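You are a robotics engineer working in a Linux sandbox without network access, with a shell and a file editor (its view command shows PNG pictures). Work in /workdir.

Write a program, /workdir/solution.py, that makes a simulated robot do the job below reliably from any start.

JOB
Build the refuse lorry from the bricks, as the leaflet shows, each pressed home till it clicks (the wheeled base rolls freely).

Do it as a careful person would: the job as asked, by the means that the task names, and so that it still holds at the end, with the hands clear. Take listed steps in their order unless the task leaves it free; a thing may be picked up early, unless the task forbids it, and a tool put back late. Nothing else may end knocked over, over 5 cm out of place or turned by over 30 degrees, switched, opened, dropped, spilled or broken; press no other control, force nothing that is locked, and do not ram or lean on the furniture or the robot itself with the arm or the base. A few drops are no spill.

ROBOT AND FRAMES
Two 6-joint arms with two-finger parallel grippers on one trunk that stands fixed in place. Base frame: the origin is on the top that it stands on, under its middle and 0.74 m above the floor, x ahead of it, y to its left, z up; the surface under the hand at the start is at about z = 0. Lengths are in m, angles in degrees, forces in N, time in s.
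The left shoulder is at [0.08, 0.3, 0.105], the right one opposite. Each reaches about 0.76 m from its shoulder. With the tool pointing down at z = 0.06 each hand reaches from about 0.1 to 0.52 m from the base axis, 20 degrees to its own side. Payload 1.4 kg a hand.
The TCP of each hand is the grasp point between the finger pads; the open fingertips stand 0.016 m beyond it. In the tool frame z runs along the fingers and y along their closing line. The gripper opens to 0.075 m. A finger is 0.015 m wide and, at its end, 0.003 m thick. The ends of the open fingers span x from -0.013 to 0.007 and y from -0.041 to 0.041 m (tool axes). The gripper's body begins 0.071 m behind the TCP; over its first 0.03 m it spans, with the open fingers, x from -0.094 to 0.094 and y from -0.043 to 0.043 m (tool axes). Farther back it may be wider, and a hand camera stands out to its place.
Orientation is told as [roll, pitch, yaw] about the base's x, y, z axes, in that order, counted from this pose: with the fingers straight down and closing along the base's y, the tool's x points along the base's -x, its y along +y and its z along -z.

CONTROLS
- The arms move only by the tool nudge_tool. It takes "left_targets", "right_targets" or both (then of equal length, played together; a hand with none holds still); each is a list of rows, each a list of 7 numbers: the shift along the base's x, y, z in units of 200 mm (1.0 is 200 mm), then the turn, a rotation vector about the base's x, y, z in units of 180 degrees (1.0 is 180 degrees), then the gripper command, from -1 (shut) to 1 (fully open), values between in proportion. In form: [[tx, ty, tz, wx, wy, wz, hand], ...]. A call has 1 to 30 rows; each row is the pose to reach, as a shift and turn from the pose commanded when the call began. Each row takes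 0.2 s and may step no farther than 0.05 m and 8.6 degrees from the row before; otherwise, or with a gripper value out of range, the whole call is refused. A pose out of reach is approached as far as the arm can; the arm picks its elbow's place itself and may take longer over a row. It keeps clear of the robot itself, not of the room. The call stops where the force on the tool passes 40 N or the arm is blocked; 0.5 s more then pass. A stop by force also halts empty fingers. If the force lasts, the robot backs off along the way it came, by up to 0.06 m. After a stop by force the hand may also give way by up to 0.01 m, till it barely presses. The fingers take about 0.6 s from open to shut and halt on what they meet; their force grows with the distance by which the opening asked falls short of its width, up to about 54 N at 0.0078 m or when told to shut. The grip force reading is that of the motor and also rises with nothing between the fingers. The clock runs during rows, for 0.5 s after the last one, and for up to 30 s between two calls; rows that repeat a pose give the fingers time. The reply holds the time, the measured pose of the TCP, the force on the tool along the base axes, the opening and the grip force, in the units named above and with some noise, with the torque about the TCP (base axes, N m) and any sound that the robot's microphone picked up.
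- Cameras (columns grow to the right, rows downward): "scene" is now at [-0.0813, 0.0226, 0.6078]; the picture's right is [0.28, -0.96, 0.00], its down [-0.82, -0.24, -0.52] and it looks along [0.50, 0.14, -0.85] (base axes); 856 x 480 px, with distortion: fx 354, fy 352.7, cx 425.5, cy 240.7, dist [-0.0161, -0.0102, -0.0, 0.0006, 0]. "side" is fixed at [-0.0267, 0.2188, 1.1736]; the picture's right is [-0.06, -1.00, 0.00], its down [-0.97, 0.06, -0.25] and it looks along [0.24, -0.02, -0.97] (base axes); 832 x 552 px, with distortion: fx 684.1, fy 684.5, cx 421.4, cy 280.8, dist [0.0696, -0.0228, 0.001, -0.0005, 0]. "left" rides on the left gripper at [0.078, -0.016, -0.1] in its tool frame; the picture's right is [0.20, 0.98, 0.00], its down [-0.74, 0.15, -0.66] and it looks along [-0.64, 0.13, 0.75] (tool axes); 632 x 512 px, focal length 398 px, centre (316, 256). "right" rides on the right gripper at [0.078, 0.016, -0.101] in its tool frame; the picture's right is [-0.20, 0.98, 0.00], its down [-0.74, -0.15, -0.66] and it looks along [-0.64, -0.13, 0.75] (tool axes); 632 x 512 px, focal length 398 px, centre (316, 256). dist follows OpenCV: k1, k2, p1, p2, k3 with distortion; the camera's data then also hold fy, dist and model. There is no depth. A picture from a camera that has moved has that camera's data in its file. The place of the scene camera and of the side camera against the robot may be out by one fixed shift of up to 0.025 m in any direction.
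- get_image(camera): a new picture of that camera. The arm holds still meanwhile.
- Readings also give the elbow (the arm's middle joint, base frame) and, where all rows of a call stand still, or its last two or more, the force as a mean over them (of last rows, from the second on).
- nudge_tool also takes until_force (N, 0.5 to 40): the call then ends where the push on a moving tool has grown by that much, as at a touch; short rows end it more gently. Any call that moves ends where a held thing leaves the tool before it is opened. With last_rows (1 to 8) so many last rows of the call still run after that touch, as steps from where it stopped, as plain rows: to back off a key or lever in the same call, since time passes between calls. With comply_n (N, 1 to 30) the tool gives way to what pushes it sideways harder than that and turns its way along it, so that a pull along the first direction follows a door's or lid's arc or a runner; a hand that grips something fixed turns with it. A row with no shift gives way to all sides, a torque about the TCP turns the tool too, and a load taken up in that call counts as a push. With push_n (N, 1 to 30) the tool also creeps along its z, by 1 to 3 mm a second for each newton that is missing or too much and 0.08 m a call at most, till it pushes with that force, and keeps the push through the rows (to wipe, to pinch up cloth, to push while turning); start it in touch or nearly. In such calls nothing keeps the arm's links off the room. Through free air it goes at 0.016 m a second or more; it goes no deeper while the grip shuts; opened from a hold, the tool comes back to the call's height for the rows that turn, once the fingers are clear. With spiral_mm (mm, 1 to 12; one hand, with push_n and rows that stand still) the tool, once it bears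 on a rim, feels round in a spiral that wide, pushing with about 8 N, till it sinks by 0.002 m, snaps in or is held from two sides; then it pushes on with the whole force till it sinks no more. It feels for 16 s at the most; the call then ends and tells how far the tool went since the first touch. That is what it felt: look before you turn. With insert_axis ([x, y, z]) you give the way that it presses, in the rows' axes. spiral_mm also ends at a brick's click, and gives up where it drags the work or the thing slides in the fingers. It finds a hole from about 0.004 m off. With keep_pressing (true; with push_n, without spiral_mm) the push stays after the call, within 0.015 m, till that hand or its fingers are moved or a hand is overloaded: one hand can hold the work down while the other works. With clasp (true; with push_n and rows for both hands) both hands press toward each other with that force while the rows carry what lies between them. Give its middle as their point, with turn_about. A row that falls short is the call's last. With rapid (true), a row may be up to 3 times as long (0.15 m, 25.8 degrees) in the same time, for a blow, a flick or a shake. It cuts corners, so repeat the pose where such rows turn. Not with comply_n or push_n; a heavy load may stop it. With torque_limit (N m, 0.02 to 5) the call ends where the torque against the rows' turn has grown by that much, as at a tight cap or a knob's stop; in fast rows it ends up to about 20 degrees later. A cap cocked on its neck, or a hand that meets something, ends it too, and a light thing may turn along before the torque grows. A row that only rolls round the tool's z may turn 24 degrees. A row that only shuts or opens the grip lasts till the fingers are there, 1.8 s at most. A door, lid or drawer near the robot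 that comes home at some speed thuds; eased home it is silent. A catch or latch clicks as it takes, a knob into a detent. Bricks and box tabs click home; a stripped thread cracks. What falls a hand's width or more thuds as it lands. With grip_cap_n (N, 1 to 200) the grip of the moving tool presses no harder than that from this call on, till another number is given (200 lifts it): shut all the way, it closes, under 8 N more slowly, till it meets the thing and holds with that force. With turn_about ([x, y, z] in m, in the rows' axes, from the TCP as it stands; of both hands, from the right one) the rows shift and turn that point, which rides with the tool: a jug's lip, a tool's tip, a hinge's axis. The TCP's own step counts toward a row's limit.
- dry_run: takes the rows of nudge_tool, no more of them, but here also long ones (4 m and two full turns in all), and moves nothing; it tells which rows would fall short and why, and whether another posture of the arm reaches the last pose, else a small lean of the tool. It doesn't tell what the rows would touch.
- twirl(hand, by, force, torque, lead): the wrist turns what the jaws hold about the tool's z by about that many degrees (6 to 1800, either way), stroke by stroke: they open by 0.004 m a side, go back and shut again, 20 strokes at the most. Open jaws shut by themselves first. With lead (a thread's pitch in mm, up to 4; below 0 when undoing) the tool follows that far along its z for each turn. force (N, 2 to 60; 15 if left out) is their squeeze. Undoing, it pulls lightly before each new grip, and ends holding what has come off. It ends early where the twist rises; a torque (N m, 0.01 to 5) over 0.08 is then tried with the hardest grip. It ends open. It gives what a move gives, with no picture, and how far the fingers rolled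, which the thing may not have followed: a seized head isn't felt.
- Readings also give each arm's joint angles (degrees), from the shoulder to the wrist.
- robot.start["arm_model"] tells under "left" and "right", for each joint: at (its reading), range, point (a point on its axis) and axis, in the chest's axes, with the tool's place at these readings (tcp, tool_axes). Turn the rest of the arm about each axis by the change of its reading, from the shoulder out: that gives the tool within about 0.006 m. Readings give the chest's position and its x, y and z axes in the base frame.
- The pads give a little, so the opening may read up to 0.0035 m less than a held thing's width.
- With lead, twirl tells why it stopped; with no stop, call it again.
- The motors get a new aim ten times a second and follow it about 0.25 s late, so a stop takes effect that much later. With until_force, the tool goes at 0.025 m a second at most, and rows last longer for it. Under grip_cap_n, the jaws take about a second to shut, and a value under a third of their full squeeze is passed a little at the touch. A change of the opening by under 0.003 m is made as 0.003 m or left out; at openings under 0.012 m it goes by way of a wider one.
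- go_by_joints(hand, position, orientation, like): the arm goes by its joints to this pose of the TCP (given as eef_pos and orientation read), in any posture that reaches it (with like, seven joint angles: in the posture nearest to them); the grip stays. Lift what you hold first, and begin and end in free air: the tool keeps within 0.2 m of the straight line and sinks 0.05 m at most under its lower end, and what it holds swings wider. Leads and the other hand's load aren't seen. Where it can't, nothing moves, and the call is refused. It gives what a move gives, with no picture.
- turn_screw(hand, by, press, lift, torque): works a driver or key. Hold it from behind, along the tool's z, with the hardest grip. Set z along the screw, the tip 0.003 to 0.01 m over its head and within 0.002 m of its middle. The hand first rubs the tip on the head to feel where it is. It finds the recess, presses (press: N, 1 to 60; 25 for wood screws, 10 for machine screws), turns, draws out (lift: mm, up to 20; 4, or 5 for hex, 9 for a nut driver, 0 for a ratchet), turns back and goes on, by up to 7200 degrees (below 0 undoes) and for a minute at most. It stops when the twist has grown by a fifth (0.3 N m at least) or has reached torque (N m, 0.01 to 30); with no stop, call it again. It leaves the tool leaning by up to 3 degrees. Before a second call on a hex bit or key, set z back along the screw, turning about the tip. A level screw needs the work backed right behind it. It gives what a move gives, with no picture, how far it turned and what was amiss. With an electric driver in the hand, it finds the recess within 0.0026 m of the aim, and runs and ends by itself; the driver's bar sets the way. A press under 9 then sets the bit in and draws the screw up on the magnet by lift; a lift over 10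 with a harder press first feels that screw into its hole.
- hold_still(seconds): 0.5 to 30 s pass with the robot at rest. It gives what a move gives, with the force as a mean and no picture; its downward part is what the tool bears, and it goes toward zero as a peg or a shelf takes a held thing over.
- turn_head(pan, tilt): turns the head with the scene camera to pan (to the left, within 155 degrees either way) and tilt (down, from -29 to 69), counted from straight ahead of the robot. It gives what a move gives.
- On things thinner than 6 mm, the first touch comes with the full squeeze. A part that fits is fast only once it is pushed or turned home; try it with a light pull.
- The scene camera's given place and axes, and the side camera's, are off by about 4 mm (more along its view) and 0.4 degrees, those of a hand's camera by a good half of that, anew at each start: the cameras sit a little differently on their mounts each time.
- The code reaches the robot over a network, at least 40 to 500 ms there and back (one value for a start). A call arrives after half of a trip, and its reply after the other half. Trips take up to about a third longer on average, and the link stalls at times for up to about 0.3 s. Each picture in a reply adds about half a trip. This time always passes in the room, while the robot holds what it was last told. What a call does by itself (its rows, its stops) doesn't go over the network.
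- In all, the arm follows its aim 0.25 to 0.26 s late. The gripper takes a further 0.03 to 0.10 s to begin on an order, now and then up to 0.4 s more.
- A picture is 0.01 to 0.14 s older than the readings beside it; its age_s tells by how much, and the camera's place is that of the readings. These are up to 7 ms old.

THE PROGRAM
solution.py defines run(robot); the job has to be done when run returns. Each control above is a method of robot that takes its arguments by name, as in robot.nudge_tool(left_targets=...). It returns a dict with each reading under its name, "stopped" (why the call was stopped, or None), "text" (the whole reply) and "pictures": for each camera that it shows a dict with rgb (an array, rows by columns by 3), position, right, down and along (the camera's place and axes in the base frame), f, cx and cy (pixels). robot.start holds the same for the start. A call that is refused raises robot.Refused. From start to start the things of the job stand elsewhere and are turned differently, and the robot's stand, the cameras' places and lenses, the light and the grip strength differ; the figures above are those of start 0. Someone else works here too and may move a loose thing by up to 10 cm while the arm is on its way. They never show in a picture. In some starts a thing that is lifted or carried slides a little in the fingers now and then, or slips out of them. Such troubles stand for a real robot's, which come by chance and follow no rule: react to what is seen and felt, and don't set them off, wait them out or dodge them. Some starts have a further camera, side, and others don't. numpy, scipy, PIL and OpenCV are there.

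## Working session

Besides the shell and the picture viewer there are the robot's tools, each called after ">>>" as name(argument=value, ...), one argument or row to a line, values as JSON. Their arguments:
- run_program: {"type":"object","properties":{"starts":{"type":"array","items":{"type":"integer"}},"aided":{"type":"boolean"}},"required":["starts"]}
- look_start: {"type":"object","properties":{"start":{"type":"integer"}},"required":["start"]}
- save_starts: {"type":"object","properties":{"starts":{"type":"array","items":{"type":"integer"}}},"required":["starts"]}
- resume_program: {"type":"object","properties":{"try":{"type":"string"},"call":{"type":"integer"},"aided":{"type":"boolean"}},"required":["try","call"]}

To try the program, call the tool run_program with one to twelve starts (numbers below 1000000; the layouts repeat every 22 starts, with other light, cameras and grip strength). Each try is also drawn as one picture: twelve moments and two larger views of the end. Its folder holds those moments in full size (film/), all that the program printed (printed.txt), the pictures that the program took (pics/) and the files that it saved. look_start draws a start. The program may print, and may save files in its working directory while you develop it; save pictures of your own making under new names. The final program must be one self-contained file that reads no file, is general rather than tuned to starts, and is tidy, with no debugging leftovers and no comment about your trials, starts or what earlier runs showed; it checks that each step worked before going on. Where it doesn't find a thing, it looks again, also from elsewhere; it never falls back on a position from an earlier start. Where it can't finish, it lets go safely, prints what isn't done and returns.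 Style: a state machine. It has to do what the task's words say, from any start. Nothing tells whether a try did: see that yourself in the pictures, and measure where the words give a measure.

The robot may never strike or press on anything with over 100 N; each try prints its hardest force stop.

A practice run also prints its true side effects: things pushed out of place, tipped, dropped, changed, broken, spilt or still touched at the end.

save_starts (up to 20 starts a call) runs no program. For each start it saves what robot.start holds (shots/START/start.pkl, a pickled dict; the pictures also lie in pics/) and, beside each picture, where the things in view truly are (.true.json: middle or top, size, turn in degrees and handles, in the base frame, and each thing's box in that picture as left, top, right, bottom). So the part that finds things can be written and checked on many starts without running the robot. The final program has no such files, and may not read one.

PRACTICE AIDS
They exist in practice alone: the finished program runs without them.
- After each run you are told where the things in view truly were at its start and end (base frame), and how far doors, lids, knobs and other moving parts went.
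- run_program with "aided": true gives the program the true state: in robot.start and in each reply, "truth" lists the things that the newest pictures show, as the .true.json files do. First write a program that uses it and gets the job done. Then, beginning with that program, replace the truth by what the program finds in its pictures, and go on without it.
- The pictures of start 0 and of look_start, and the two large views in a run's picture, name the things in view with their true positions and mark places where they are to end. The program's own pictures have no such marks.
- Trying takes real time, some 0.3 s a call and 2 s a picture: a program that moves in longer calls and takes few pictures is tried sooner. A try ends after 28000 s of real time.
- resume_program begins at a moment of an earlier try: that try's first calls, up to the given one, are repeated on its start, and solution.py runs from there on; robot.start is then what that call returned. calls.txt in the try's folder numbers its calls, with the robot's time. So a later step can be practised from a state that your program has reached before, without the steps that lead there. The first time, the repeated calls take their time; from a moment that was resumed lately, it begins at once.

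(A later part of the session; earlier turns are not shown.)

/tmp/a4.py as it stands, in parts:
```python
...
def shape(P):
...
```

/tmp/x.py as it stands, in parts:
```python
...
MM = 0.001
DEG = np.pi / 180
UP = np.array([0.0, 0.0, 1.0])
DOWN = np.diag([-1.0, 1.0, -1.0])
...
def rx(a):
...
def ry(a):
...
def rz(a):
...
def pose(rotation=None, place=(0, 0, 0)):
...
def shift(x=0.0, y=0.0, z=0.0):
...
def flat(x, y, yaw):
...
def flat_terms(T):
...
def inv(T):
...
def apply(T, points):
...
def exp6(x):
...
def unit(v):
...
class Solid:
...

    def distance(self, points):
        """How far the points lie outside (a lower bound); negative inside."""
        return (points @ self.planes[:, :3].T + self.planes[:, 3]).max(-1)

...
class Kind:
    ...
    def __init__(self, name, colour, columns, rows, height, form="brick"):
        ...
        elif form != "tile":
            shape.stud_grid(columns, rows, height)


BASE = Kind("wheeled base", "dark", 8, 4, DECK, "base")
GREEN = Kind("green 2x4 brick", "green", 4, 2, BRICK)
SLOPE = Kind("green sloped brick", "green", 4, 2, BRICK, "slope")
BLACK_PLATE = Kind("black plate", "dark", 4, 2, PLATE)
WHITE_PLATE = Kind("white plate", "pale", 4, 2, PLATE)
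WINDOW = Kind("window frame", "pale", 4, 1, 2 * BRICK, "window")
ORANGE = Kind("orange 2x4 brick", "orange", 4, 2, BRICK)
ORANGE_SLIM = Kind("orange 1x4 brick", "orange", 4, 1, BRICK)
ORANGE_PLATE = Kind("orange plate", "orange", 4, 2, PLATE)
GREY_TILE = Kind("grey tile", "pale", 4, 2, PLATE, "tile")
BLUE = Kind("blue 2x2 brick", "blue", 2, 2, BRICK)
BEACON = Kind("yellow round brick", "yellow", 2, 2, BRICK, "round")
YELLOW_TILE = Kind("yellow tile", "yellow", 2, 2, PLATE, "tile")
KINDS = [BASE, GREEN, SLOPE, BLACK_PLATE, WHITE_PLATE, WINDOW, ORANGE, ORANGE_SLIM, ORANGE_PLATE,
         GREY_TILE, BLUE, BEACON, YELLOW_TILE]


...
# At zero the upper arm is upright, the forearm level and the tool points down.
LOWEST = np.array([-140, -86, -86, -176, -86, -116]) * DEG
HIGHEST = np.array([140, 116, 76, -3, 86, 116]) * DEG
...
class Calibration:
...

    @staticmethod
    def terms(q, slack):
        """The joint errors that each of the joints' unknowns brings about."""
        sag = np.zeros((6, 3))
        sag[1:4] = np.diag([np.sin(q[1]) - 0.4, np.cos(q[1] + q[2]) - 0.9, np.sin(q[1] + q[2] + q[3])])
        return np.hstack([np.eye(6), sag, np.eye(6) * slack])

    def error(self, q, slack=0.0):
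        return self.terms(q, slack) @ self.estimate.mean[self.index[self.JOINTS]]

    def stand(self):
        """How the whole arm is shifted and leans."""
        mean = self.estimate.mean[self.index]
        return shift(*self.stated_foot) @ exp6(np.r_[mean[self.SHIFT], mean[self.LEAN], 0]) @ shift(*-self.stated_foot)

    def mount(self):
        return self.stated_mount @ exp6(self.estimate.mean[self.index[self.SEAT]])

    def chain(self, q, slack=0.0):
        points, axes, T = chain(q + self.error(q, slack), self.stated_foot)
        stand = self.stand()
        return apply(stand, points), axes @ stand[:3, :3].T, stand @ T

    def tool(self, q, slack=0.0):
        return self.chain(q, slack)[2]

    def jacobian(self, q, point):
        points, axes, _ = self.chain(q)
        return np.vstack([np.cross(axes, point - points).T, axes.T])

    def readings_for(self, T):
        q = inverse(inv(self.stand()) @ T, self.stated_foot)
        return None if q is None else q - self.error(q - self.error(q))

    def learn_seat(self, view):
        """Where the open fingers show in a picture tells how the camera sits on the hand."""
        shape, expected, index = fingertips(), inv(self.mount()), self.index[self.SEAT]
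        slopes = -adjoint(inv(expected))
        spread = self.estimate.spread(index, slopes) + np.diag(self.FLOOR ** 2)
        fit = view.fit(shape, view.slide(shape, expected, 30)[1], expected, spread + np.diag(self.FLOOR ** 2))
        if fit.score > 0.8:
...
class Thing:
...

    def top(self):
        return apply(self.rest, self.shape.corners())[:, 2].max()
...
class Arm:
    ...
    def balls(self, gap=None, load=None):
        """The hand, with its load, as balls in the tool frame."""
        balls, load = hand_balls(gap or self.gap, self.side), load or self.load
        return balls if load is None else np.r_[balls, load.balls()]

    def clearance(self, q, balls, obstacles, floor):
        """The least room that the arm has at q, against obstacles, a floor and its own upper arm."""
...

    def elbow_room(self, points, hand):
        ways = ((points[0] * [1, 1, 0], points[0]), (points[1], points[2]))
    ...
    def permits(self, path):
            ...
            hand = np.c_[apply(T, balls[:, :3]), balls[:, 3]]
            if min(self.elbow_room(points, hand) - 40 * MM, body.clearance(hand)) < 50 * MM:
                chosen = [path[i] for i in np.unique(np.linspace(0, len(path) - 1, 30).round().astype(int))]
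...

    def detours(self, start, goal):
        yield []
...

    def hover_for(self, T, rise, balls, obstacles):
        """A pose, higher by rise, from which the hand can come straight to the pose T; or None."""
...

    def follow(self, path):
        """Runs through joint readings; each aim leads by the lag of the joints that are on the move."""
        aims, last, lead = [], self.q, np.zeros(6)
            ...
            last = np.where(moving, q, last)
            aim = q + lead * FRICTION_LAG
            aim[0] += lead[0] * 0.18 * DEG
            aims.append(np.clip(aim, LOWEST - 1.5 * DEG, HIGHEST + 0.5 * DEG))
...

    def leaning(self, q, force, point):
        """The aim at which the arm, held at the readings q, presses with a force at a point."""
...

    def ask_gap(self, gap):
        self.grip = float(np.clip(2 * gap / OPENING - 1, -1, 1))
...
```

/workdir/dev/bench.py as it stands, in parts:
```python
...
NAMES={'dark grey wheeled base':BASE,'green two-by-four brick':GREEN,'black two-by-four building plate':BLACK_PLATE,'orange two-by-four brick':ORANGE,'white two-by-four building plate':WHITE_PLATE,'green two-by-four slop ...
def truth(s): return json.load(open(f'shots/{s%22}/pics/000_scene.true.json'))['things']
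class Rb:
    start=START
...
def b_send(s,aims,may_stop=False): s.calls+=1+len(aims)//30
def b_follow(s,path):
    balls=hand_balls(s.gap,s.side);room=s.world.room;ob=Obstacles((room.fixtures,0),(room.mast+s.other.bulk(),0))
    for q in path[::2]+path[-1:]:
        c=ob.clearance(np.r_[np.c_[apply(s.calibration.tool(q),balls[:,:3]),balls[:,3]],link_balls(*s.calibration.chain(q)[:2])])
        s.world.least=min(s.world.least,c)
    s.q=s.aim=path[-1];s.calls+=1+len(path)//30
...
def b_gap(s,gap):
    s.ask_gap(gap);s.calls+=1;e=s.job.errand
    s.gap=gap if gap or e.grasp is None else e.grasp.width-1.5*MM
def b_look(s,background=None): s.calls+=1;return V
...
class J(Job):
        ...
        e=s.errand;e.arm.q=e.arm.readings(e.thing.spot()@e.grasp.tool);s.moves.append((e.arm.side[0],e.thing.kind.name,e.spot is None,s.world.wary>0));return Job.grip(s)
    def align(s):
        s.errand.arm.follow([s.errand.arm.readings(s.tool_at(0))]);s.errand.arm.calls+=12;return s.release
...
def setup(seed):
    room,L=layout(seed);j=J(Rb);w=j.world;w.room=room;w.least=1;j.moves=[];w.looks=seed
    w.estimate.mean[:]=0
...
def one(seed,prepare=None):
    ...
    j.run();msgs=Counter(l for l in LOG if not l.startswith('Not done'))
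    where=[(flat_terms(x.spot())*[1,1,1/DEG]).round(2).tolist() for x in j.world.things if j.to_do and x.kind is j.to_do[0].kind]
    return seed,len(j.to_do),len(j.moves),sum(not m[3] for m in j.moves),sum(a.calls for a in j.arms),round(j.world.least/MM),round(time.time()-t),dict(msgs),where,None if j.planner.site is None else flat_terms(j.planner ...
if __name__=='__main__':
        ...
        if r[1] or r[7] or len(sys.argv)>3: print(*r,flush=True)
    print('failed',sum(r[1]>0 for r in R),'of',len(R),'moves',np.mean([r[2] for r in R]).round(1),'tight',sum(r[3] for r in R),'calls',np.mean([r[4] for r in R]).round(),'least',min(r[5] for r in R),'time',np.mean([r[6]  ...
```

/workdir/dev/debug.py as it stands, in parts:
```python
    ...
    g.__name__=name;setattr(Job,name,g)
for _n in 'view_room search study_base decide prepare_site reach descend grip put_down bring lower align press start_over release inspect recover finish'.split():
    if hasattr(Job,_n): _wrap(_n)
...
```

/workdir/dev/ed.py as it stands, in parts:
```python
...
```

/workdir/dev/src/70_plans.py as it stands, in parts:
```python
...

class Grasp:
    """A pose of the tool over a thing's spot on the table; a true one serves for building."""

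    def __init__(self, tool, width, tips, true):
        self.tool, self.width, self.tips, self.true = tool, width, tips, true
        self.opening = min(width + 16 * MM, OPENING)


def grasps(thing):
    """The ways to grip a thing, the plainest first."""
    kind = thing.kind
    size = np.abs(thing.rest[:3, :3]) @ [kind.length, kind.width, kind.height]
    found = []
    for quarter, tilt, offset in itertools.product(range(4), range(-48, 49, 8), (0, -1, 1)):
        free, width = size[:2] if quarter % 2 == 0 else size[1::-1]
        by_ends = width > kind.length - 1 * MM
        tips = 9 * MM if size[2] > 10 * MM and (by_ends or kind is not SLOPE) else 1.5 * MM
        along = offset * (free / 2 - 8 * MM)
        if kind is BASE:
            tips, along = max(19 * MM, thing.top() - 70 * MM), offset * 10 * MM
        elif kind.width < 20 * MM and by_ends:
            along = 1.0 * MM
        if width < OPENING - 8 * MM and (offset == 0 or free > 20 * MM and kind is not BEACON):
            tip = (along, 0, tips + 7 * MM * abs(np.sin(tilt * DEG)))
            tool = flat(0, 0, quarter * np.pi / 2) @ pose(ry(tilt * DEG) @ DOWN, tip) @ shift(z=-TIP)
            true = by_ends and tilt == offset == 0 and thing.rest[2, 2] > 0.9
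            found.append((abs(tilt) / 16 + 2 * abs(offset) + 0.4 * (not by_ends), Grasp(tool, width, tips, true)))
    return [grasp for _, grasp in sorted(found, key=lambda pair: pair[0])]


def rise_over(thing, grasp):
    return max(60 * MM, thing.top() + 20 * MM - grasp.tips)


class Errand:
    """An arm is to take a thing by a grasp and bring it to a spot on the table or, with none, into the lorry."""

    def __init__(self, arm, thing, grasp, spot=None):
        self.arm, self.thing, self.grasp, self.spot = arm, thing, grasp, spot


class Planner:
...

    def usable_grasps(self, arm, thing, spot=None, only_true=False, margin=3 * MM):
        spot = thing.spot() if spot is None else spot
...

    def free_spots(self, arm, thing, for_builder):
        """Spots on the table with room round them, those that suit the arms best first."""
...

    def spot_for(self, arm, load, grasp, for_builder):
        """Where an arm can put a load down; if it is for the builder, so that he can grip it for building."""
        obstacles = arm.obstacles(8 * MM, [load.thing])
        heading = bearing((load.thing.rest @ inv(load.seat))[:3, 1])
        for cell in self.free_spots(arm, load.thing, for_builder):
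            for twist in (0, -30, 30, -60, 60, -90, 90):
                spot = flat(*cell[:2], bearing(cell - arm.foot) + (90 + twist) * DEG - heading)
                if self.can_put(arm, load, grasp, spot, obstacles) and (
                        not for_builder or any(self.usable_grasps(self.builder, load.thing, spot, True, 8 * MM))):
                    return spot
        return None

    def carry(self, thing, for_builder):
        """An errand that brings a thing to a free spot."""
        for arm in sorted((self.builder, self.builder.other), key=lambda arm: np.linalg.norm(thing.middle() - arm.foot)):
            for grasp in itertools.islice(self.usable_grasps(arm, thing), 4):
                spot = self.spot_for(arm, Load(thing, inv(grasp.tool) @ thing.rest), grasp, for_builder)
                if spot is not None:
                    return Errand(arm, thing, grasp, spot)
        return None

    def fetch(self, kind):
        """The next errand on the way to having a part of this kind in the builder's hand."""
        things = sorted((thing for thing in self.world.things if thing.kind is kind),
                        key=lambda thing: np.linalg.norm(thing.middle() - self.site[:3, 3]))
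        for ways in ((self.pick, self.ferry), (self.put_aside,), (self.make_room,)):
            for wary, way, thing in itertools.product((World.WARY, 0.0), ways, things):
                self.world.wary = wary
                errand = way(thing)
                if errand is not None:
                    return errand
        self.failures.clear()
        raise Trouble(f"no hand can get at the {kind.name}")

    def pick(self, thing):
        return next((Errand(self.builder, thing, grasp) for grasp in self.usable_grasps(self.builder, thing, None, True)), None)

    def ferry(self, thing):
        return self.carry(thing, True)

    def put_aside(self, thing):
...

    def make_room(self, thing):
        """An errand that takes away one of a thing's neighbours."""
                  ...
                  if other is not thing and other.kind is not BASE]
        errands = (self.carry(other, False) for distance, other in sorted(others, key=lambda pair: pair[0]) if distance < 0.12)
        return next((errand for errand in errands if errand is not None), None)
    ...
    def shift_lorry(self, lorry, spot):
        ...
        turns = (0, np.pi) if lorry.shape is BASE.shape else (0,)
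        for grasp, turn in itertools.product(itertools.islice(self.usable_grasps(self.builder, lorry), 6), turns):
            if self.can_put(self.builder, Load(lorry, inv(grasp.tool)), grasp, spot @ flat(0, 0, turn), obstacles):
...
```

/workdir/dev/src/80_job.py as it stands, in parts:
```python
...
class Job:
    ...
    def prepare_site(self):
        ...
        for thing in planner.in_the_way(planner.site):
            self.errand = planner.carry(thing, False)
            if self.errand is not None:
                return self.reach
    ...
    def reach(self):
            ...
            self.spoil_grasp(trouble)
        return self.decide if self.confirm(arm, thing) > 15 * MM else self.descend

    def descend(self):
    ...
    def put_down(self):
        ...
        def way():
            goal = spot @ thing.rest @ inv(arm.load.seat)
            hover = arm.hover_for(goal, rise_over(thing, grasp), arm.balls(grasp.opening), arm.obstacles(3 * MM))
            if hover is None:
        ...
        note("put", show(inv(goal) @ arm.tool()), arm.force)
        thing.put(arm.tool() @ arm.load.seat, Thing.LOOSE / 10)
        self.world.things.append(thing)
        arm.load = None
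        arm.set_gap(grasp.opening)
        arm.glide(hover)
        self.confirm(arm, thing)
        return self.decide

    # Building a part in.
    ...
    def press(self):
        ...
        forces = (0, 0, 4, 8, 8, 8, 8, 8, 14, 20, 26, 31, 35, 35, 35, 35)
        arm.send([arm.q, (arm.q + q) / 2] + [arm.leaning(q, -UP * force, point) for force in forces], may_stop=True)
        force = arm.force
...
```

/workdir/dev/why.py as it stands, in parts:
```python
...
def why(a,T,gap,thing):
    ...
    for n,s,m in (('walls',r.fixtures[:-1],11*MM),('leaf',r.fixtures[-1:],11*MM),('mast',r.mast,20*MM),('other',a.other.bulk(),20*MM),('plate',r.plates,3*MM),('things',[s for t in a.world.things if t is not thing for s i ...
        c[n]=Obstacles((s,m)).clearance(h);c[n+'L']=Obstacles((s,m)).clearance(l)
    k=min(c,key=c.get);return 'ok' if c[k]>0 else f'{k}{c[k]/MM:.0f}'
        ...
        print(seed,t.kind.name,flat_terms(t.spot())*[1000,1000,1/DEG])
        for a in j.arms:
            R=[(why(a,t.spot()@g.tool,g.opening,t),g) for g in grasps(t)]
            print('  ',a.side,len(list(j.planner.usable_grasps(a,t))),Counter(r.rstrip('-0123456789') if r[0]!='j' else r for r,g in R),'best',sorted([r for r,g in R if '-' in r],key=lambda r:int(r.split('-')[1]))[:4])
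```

```bash
cd /workdir && python3 - <<'E'
import sys;sys.path.insert(0,'dev')
from ed import *
between_('10_geometry.py','    def distance(self, points):\n        return (self.planes[..., :3]',None,'''    def distances(self, points):
        return (self.planes[..., :3] @ points.T + self.planes[..., 3:]).max(1)

    def distance(self, points):
        return self.distances(points).min(0)

    def clearances(self, balls):
        """The room that the balls have from each solid."""
        return (self.distances(balls[:, :3]) - balls[:, 3]).min(1)

''')
sub('20_parts.py','''            shape.stud_grid(columns, rows, height)

''','''            shape.stud_grid(columns, rows, height)

    def resting(self, rotation):
        """Its pose over its spot on the table when it is turned thus."""
        corners = self.shape.corners() @ rotation.T
        return pose(rotation, np.r_[-(rotation @ UP)[:2] * self.height / 2, -corners[:, 2].min()])

    def tumbles(self):
        """The ways in which it may lie after a fall, other than upright."""
        rotations = [rx(np.pi / 2), rx(np.pi)]
        if self.form == "slope":
            rotations += [rx(-np.pi / 2), rx(138.6 * DEG)]
        if self.form == "round":
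            rotations += [rx(np.pi / 2) @ rz(spin * DEG) for spin in (30, 60)]
        if self.length > self.width and self.height == BRICK:
            rotations += [ry(np.pi / 2)]
        return [self.resting(rotation) for rotation in rotations]

''')
sub('40_kinematics.py','LOWEST = np.array([-140, -86, -86, -176, -86, -116])','LOWEST = np.array([-140, -86, -66, -176, -86, -116])')
f='50_arm.py'
sub(f,'''        balls, load = hand_balls(gap or self.gap, self.side), load or self.load
''','''        balls, load = hand_balls(self.gap if gap is None else gap, self.side), load or self.load
''')
between_(f,'    def clearance(self, q, balls, obstacles, floor):','    def elbow_room','''    def clearances(self, q, balls, obstacles, floor):
        """The room that the arm has at q from each obstacle, from a floor and from its own upper arm."""
        points, axes, T = self.calibration.chain(q)
        hand = np.c_[apply(T, balls[:, :3]), balls[:, 3]]
        return np.r_[obstacles.clearances(np.r_[hand, link_balls(points, axes)]), (hand[:, 2] - hand[:, 3]).min() - floor,
                     self.elbow_room(points, hand) - 48 * MM - self.world.wary]

    def clearance(self, q, balls, obstacles, floor):
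        return self.clearances(q, balls, obstacles, floor).min()

''')
sub(f,'body.clearance(hand)) < 50 * MM','body.clearances(hand).min()) < 50 * MM')
between_(f,'    def detours(self, start, goal):','    def hover_for','''    @staticmethod
    def detours(start, goal):
        """Stops by way of which the arm may get from start to goal, the plainest first."""
        yield []
        for back in (10, 20):
            lift = np.array([0, -back * DEG, 0, 0, 0, 0])
            yield from ([start + lift], [goal + lift], [start + lift, goal + lift])
        for first, second in itertools.product((start[5], goal[5]), repeat=2):
            yield [tucked(start[0], first), tucked(goal[0], second)]

    def ways(self, goal):
        """Free paths to the readings goal. Close to its two ends a path may be as cramped as they are."""
        balls, obstacles, chance = self.balls(), self.obstacles(15 * MM), np.random.default_rng(self.world.looks)
        ends = [(end, self.clearances(end, balls, obstacles, self.FLOOR)) for end in (self.q, goal)]

        def clear(path):
            for q in path:
                needs = [room - 2 * MM + 0.04 * max(np.abs(q - end).max() - 0.1, 0) for end, room in ends]
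                if (self.clearances(q, balls, obstacles, self.FLOOR) < np.minimum(np.minimum(*needs), 0)).any():
                    return False
            return True

        def way_out(end):
            stops = np.clip(end + chance.normal(0, 20 * DEG, (150, 6)), LOWEST, HIGHEST)
            return next(([stop] for stop in stops if self.clearance(stop, balls, obstacles, self.FLOOR) > 10 * MM
                         and clear(joint_path([end, stop]))), [])

        for attempt in range(12):
            first, last = [self.q] + (way_out(self.q) if attempt else []), (way_out(goal) if attempt else []) + [goal]
            paths = (joint_path(first + stops + last) for stops in self.detours(first[-1], last[0]))
            yield from itertools.islice(filter(clear, paths), 2)

    def travel(self, goal, onward=()):
        """Goes to the readings goal through free air; onward is the way that is to follow from there."""
        for path in itertools.islice(self.ways(goal), 3 if onward else 8):
            if self.permits(path + list(onward)):
                return self.follow(path)
        raise Trouble(f"the {self.side} arm has no free way")

''')
sub(f,'''    def follow(self, path):
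        """Runs through joint readings; each aim leads by the lag of the joints that are on the move."""''','''    def follow(self, path, press=0.0):
        """Runs through joint readings, pressing down with a force; each aim leads by the lag of the moving joints."""''')
sub(f,'''            aim = q + lead * FRICTION_LAG
''','''            aim = self.leaning(q, press) + lead * FRICTION_LAG
''')
between_(f,'    def leaning(','    def ask_gap','''    def leaning(self, q, force, point=None):
        """The aim at which the arm, held at the readings q, presses down with a force at a point or its fingertips."""
        point = apply(self.calibration.tool(q), TIP * UP) if point is None else point
        return q - self.calibration.jacobian(q, point)[2] * force / STIFFNESS

''')
sub('80_job.py','arm.leaning(q, -UP * force, point)','arm.leaning(q, force, point)')
f='70_plans.py'
between_(f,'class Grasp:','def rise_over','''class Grasp:
    """A pose of the tool over a thing's spot on the table; rest is how the thing is to lie when it is set down.

    With no width it is the pose in which the shut fingers press on the thing's top.
    """

    def __init__(self, tool, width, tips, rest, true=False):
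        self.tool, self.width, self.tips, self.rest, self.true = tool, width, tips, rest, true
        self.opening = min(width + 16 * MM, OPENING) if width else 0.0


def grasps(thing):
    """The ways to grip a thing, the plainest first. The true ones serve for building."""
    kind, found = thing.kind, []
    size = np.abs(thing.rest[:3, :3]) @ [kind.length, kind.width, kind.height]
    if kind.form == "round" and thing.lean() > 45 * DEG:
        size[0] = size[2] = kind.length if thing.lean() < 135 * DEG else size[2]
        size[0] = kind.length
    for quarter, tilt, offset in itertools.product(range(4), range(-48, 49, 8), (0, -1, 1)):
        free, width = size[:2] if quarter % 2 == 0 else size[1::-1]
        by_ends = width > kind.length - 1 * MM
        tips = 9 * MM if size[2] > 10 * MM and (by_ends or kind is not SLOPE) else 1.5 * MM
        along = offset * (free / 2 - 8 * MM)
        if kind is BASE:
            tips, along = max(19 * MM, thing.top() - 70 * MM), offset * 10 * MM
        elif kind.width < 20 * MM and by_ends and thing.upright():
            along = 1.0 * MM
        across_studs = abs(thing.rest[1 - quarter % 2, 2]) > 0.1
        if width < OPENING - 8 * MM and not across_studs and (offset == 0 or free > 20 * MM and kind is not BEACON):
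            tip = (along, 0, tips + 7 * MM * abs(np.sin(tilt * DEG)))
            tool = flat(0, 0, quarter * np.pi / 2) @ pose(ry(tilt * DEG) @ DOWN, tip) @ shift(z=-TIP)
            true = by_ends and tilt == offset == 0 and thing.upright()
            found.append((abs(tilt) / 16 + 2 * abs(offset) + 0.4 * (not by_ends), Grasp(tool, width, tips, thing.rest, true)))
    return [grasp for _, grasp in sorted(found, key=lambda pair: pair[0])]


def next_grasps(thing):
    """The grasps that bring a part on: those for building or, if it has tumbled, those that turn it toward upright."""
    if thing.upright():
        return [grasp for grasp in grasps(thing) if grasp.true]
    found, lean = [], thing.lean()
    target = 90 * DEG if lean > 100 * DEG else 0.0
    for short, grasp, way in itertools.product((0, 10 * DEG), grasps(thing), (-1, 1)):
        turn = exp6(np.r_[0, 0, 0, grasp.tool[:3, 1] * way * (lean - target - short)])
        rest = thing.kind.resting((turn @ thing.rest)[:3, :3])
        balls = hand_balls(grasp.opening, "left")
        heights = apply(rest @ inv(thing.rest) @ grasp.tool, balls[:, :3])[:, 2] - balls[:, 3]
        if abs(rest[2, 2] - np.cos(target + short)) < 0.01 and abs(rest[2, 0]) < 0.8 and heights.min() > 0:
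            found.append(Grasp(grasp.tool, grasp.width, grasp.tips, rest))
    return found


def touches(thing, arm):
    """The ways to press the shut fingers on a thing's top, the plainest first."""
    found, spot = [], thing.spot()
    corners = np.array([(x, y, 16) for x in (-7, 7) for y in (-3, 3)]) * MM
    for pitch, roll, twist in itertools.product((30, 15, 0, -15, -30, -44, -57), range(-40, 41, 20), range(-110, 111, 55)):
        R = rz(bearing(spot[:3, 3] - arm.foot)) @ ry(pitch * DEG) @ rx(roll * DEG) @ rz(twist * DEG) @ DOWN
        tips = corners @ R.T
        lowest = np.average(tips, axis=0, weights=np.exp(-tips[:, 2] / (2 * MM)))
        tool = inv(spot) @ pose(R, spot[:3, 3] + thing.top() * UP - [*lowest[:2], tips[:, 2].min()])
        found.append((abs(pitch) + abs(roll) + abs(twist) / 10, Grasp(tool, 0.0, thing.top(), thing.rest)))
    return [grasp for _, grasp in sorted(found, key=lambda pair: pair[0])]


''')
sub(f,'''        size[0] = size[2] = kind.length if thing.lean() < 135 * DEG else size[2]
        size[0] = kind.length
''','''        size = np.minimum(size, kind.length)
''')
sub(f,'''    if kind.form == "round" and thing.lean() > 45 * DEG:''','''    if kind.form == "round":''')
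between_(f,'    def usable_grasps','    def free_spots','''    def usable(self, arm, thing, candidates, spot=None, margin=3 * MM):
        """Those of the candidate grasps that an arm can come down to, with the thing at its own spot or another."""
        spot = thing.spot() if spot is None else spot
        if np.linalg.norm(spot[:3, 3] - arm.foot) > 0.8:
            return
        obstacles = arm.obstacles(margin, [thing])
        for grasp in candidates:
            T = spot @ grasp.tool
            if not self.failed_before(arm, T) and arm.hover_for(
                    T, rise_over(thing, grasp), arm.balls(grasp.opening), obstacles) is not None:
                yield grasp

    def can_put(self, arm, load, grasp, spot, obstacles):
        T = spot @ grasp.rest @ inv(load.seat)
        return not self.failed_before(arm, T) and arm.hover_for(
            T, rise_over(load.thing, grasp), arm.balls(grasp.opening, load), obstacles) is not None

''')
between_(f,'    def spot_for','    def make_room','''    def spot_for(self, arm, load, grasp, for_builder):
        """Where an arm can put a load down; if it is for the builder, so that he can take it on from there."""
        obstacles, wanted = arm.obstacles(8 * MM, [load.thing]), next_grasps(load.thing)[:12] if for_builder else []
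        heading = bearing((grasp.rest @ inv(load.seat))[:3, 1])
        for cell in self.free_spots(arm, load.thing, for_builder):
            for twist in (0, -30, 30, -60, 60, -90, 90):
                spot = flat(*cell[:2], bearing(cell - arm.foot) + (90 + twist) * DEG - heading)
                if self.can_put(arm, load, grasp, spot, obstacles) and (
                        not for_builder or any(self.usable(self.builder, load.thing, wanted, spot, 8 * MM))):
                    return spot
        return None

    def arms_for(self, thing):
        return sorted((self.builder, self.builder.other), key=lambda arm: np.linalg.norm(thing.middle() - arm.foot))

    def carry(self, thing, arms, candidates, for_builder):
        """An errand that brings a thing to a free spot."""
        for arm in arms:
            for grasp in itertools.islice(self.usable(arm, thing, candidates), 4):
                spot = self.spot_for(arm, Load(thing, inv(grasp.tool) @ thing.rest), grasp, for_builder)
                if spot is not None:
                    return Errand(arm, thing, grasp, spot)
        return None

    def first_errand(self, things, *choices):
        """The first errand that one of these ways finds for one of these things: at ease, or else in cramped room."""
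        for ways in choices:
            for wary, way, thing in itertools.product((World.WARY, 0.0), ways, things):
                self.world.wary = wary
                errand = way(thing)
                if errand is not None:
                    return errand
        return None

    def fetch(self, kind):
        """The next errand on the way to having a part of this kind in the builder's hand."""
        things = sorted((thing for thing in self.world.things if thing.kind is kind),
                        key=lambda thing: np.linalg.norm(thing.middle() - self.site[:3, 3]))
        errand = self.first_errand(things, (self.pick, self.ferry), (self.put_aside,), (self.drag,), (self.make_room,))
        if errand is None:
            self.failures.clear()
            raise Trouble(f"no hand can get at the {kind.name}")
        return errand

    def pick(self, thing):
        if not thing.upright():
            return self.carry(thing, [self.builder], next_grasps(thing), False)
        return next((Errand(self.builder, thing, grasp) for grasp in self.usable(self.builder, thing, next_grasps(thing))), None)

    def ferry(self, thing):
        return self.carry(thing, self.arms_for(thing), grasps(thing), True)

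    def put_aside(self, thing):
        return self.carry(thing, self.arms_for(thing), grasps(thing), False)

    def drag(self, thing):
        """An errand that draws a thing, which is too far or too hemmed in to be gripped, toward the open table."""
        room, here = self.world.room, thing.spot()
        fixed = Obstacles((room.fixtures + room.plates + room.mast, 0))
        loose = Obstacles(([solid for other in self.world.things if other is not thing for solid in other.bulk()], 0))

        def ease(point):
            reach = min(np.linalg.norm((point - foot)[:2]) for foot in room.feet)
            return min(fixed.distance(point[None] + 5 * MM * UP)[0], 0.15) - 2 * max(reach - 0.5, 0)

        def is_free(way):
            body = apply(thing.place(), thing.shape.points[::8]) * [1, 1, 0] + 3 * MM * UP
            rooms = [np.minimum(fixed.distance(body + way * share), loose.distance(body + way * share)).min()
                     for share in np.linspace(0, 1, 6)]
            return min(rooms[1:]) > min(rooms[0] - 1 * MM, 8 * MM) and room.on_table(body + way).all()

        # A tall, slim part would topple if it were drawn broadside.
        slim = thing.upright() and thing.kind.width < thing.kind.height
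        turns = (-12, 0, 12, 168, 180, 192) if slim else range(0, 360, 20)
        ways = [here[:3, :3] @ rz(turn * DEG) @ [length, 0, 0] for turn in turns for length in (0.04, 0.08)]
        ways = [way for way in sorted(ways, key=lambda way: -ease(here[:3, 3] + way))
                if ease(here[:3, 3] + way) > ease(here[:3, 3]) + 8 * MM and is_free(way)]
        for arm in self.arms_for(thing):
            candidates = list(itertools.islice(self.usable(arm, thing, touches(thing, arm)), 20))
            for way in ways:
                halfway = self.usable(arm, thing, candidates, shift(*way / 2) @ here)
                for grasp in self.usable(arm, thing, halfway, shift(*way) @ here):
                    return Errand(arm, thing, grasp, shift(*way) @ here)
        return None

''')
sub(f,"errands = (self.carry(other, False) for","errands = (self.put_aside(other) for")
sub(f,"itertools.islice(self.usable_grasps(self.builder, lorry), 6)","itertools.islice(self.usable(self.builder, lorry, grasps(lorry)), 6)")
f='46_world.py'
sub(f,'''    def top(self):''','''    def lean(self):
        return np.arccos(np.clip(self.rest[2, 2], -1, 1))

    def upright(self):
        return self.lean() < 5 * DEG

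    def top(self):''')
f='80_job.py'
sub(f,'''            self.errand = planner.carry(thing, False)
''','''            self.errand = planner.first_errand([thing], (planner.put_aside,))
''')
sub(f,'''        return self.decide if self.confirm(arm, thing) > 15 * MM else self.descend
''','''        if self.confirm(arm, thing) > 15 * MM:
            return self.decide
        return self.descend if grasp.width else self.drag

    def drag(self):
        """Presses the shut fingers lightly on the thing, a little behind its middle, and draws it along the table."""
        arm, thing, grasp, spot = self.errand.arm, self.errand.thing, self.errand.grasp, self.errand.spot
        way = spot[:3, 3] - thing.middle()
        self.planner.failures.append((arm.side, thing.spot() @ grasp.tool))
        start = shift(*unit(way) * -3 * MM) @ thing.spot() @ grasp.tool
        end = shift(*way) @ start
        path = arm.line(arm.tool(), start, 0.008)
        arm.follow(path)
        note("touch", show(inv(start) @ arm.tool()), arm.force)
        arm.follow(path[-1:] * 4 + arm.line(start, end, 0.005), press=3.0)
        note("dragged", show(inv(end) @ arm.tool()), arm.force)
        thing.put(shift(*way) @ thing.place(), Thing.LOOSE / 3)
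        arm.rise(50 * MM)
        note("off by", self.confirm(arm, thing))
        return self.decide
''')
sub(f,"            goal = spot @ thing.rest @ inv(arm.load.seat)\n","            goal = spot @ grasp.rest @ inv(arm.load.seat)\n")
sub(f,'''        thing.put(arm.tool() @ arm.load.seat, Thing.LOOSE / 10)
        self.world.things.append(thing)
        arm.load = None
        arm.set_gap(grasp.opening)
        arm.glide(hover)
        self.confirm(arm, thing)
        return self.decide
''','''        place, arm.load = arm.tool() @ arm.load.seat, None
        if grasp.rest is thing.rest:
            thing.put(place, Thing.LOOSE / 10)
            self.world.things.append(thing)
        else:
            self.world.doubt(place[:3, 3], 0.06)
        arm.set_gap(grasp.opening)
        arm.glide(hover)
        self.world.survey(arm.look())
        return self.decide
''')
sub('dev/debug.py',"reach descend","reach drag descend")
f='dev/bench.py'
sub(f,"def b_follow(s,path):","def b_follow(s,path,press=0):")
sub(f,"        s.world.least=min(s.world.least,c)","        s.world.least=min(s.world.least,c.min())")
sub(f,"c=ob.clearance(np","c=ob.clearances(np")
sub(f,"    s.gap=gap if gap or e.grasp is None else e.grasp.width-1.5*MM","    s.gap=gap if gap else max(e.grasp.width-1.5*MM,0)")
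sub(f,'''    def align(s):''','''    def drag(s):
        s.drags+=1;return Job.drag(s)
    def put_down(s):
        e=s.errand;r=Job.put_down(s)
        if e.thing not in s.world.things:
            R=(e.spot@e.grasp.rest)[:3,:3]
            best=max(((np.trace((rz(a)@x[:3,:3]@rz(b)).T@R),a,x) for x in [np.eye(4)]+e.thing.kind.tumbles() for a in np.arange(0,360,3)*DEG for b in np.arange(0,6.2,e.thing.kind.period)),key=lambda z:z[0])
            s.world.things.append(Thing(s.world.estimate,e.thing.kind,flat(*e.spot[:2,3],best[1])@best[2],best[2]))
        return r
    def align(s):''')
sub(f,"j.moves=[];","j.moves=[];j.drags=0;")
sub(f,"len(j.moves),sum(not","(len(j.moves),j.drags),sum(not")
sub(f,"np.mean([r[2] for r in R]).round(1)","np.mean([r[2] for r in R],0).round(2)")
sub(f,"    return j\ndef one","""    if os.environ.get('TUMBLE'):
        rng=np.random.default_rng(seed)
        for i in rng.choice(np.arange(1,21),3,replace=False):
            t=w.things[i];r=t.kind.tumbles();r=r[rng.integers(len(r))];w.things[i]=Thing(w.estimate,t.kind,t.spot()@r,r)
    return j
def one""")
sub(f,"(flat_terms(x.spot())*[1,1,1/DEG]).round(2).tolist()","(flat_terms(x.spot())*[1,1,1/DEG]).round(2).tolist()+[round(x.lean()/DEG)]")
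f='dev/why.py'
sub(f,".clearance(h);",".clearances(h).min();");sub(f,".clearance(l)",".clearances(l).min()")
sub(f,"len(list(j.planner.usable_grasps(a,t)))","len(list(j.planner.usable(a,t,grasps(t))))")
sub(f,"        for a in j.arms:\n            R=[(why(a,t.spot()@g.tool,g.opening,t),g) for g in grasps(t)]","        for a,G in [(a,G) for a in j.arms for G in (grasps(t),touches(t,a))]:\n            R=[(why(a,t.spot()@g.tool,g.opening,t),g) for g in G]")
E
OUT=/tmp/x.py python3 dev/build.py; export OMP_NUM_THREADS=1; timeout 570 python3 dev/bench.py 0 88 2>&1 | cut -c1-330
```

```text
0 0 (33, 0) 0 702 24 3 {'reach: the left arm has no free way (green 2x4 brick)': 1} [] [0.36, 0.2, -1.88]
19 0 (36, 0) 1 767 21 7 {'reach: the left arm has no free way (grey tile)': 3} [] [0.32, -0.15, -1.05]
41 0 (36, 1) 1 767 20 7 {'reach: the left arm has no free way (window frame)': 1, 'put_down: the left arm has no free way': 4} [] [0.32, -0.11, -0.94]
42 0 (34, 3) 0 737 30 4 {'drag: a pose is out of reach': 1} [] [0.37, 0.23, -1.78]
46 11 (15, 0) 0 325 30 7 {'decide: no hand can get at the green sloped brick': 12} [[0.65, 0.47, -137.7, 0]] [0.36, 0.2, -1.88]
48 0 (35, 1) 0 741 25 4 {'reach: the left arm has no free way (orange 1x4 brick)': 1} [] [0.35, 0.24, -1.78]
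56 0 (34, 0) 0 729 22 4 {'put_down: the right arm has no free way': 1} [] [0.32, -0.15, -1.05]
61 0 (33, 1) 2 719 18 5 {'reach: the left arm has no free way (green 2x4 brick)': 2} [] [0.16, 0.6, -0.31]
63 1 (34, 2) 1 764 19 12 {'reach: the left arm has no free way (black plate)': 2, 'reach: the left arm has no free way (yellow round brick)': 11, 'decide: no hand can get at the yellow round brick': 1} [[-0.06, 0.23, -121.95, 0]] [0.28, -0.5, -2.51]
71 5 (20, 0) 0 460 25 7 {'decide: no hand can get at the orange plate': 12} [[0.68, 0.54, 128.71, 0]] [0.33, 0.25, -1.49]
77 6 (25, 0) 0 527 23 7 {'decide: no hand can get at the grey tile': 12} [[0.71, 0.57, -56.78, 0]] [0.38, 0.27, -1.68]
85 17 (6, 0) 0 133 26 21 {'decide: no hand can get at the black plate': 12} [[0.04, 0.11, 89.86, 0]] [0.26, -0.08, -0.73]
failed 5 of 88 moves [31.99  0.74] tight 67 calls 694.0 least 10 time 4.0
```

```bash
cd /workdir; wc -l dev/src/*.py; ls runs | tail -5
```

```text
   150 dev/src/10_geometry.py
   171 dev/src/20_parts.py
   207 dev/src/30_vision.py
   207 dev/src/40_kinematics.py
    95 dev/src/44_room.py
   263 dev/src/46_world.py
   338 dev/src/50_arm.py
    43 dev/src/60_search.py
   274 dev/src/70_plans.py
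   419 dev/src/80_job.py
  2167 total
028_start5
028_start6
028_start7
028_start9
029_start9
```

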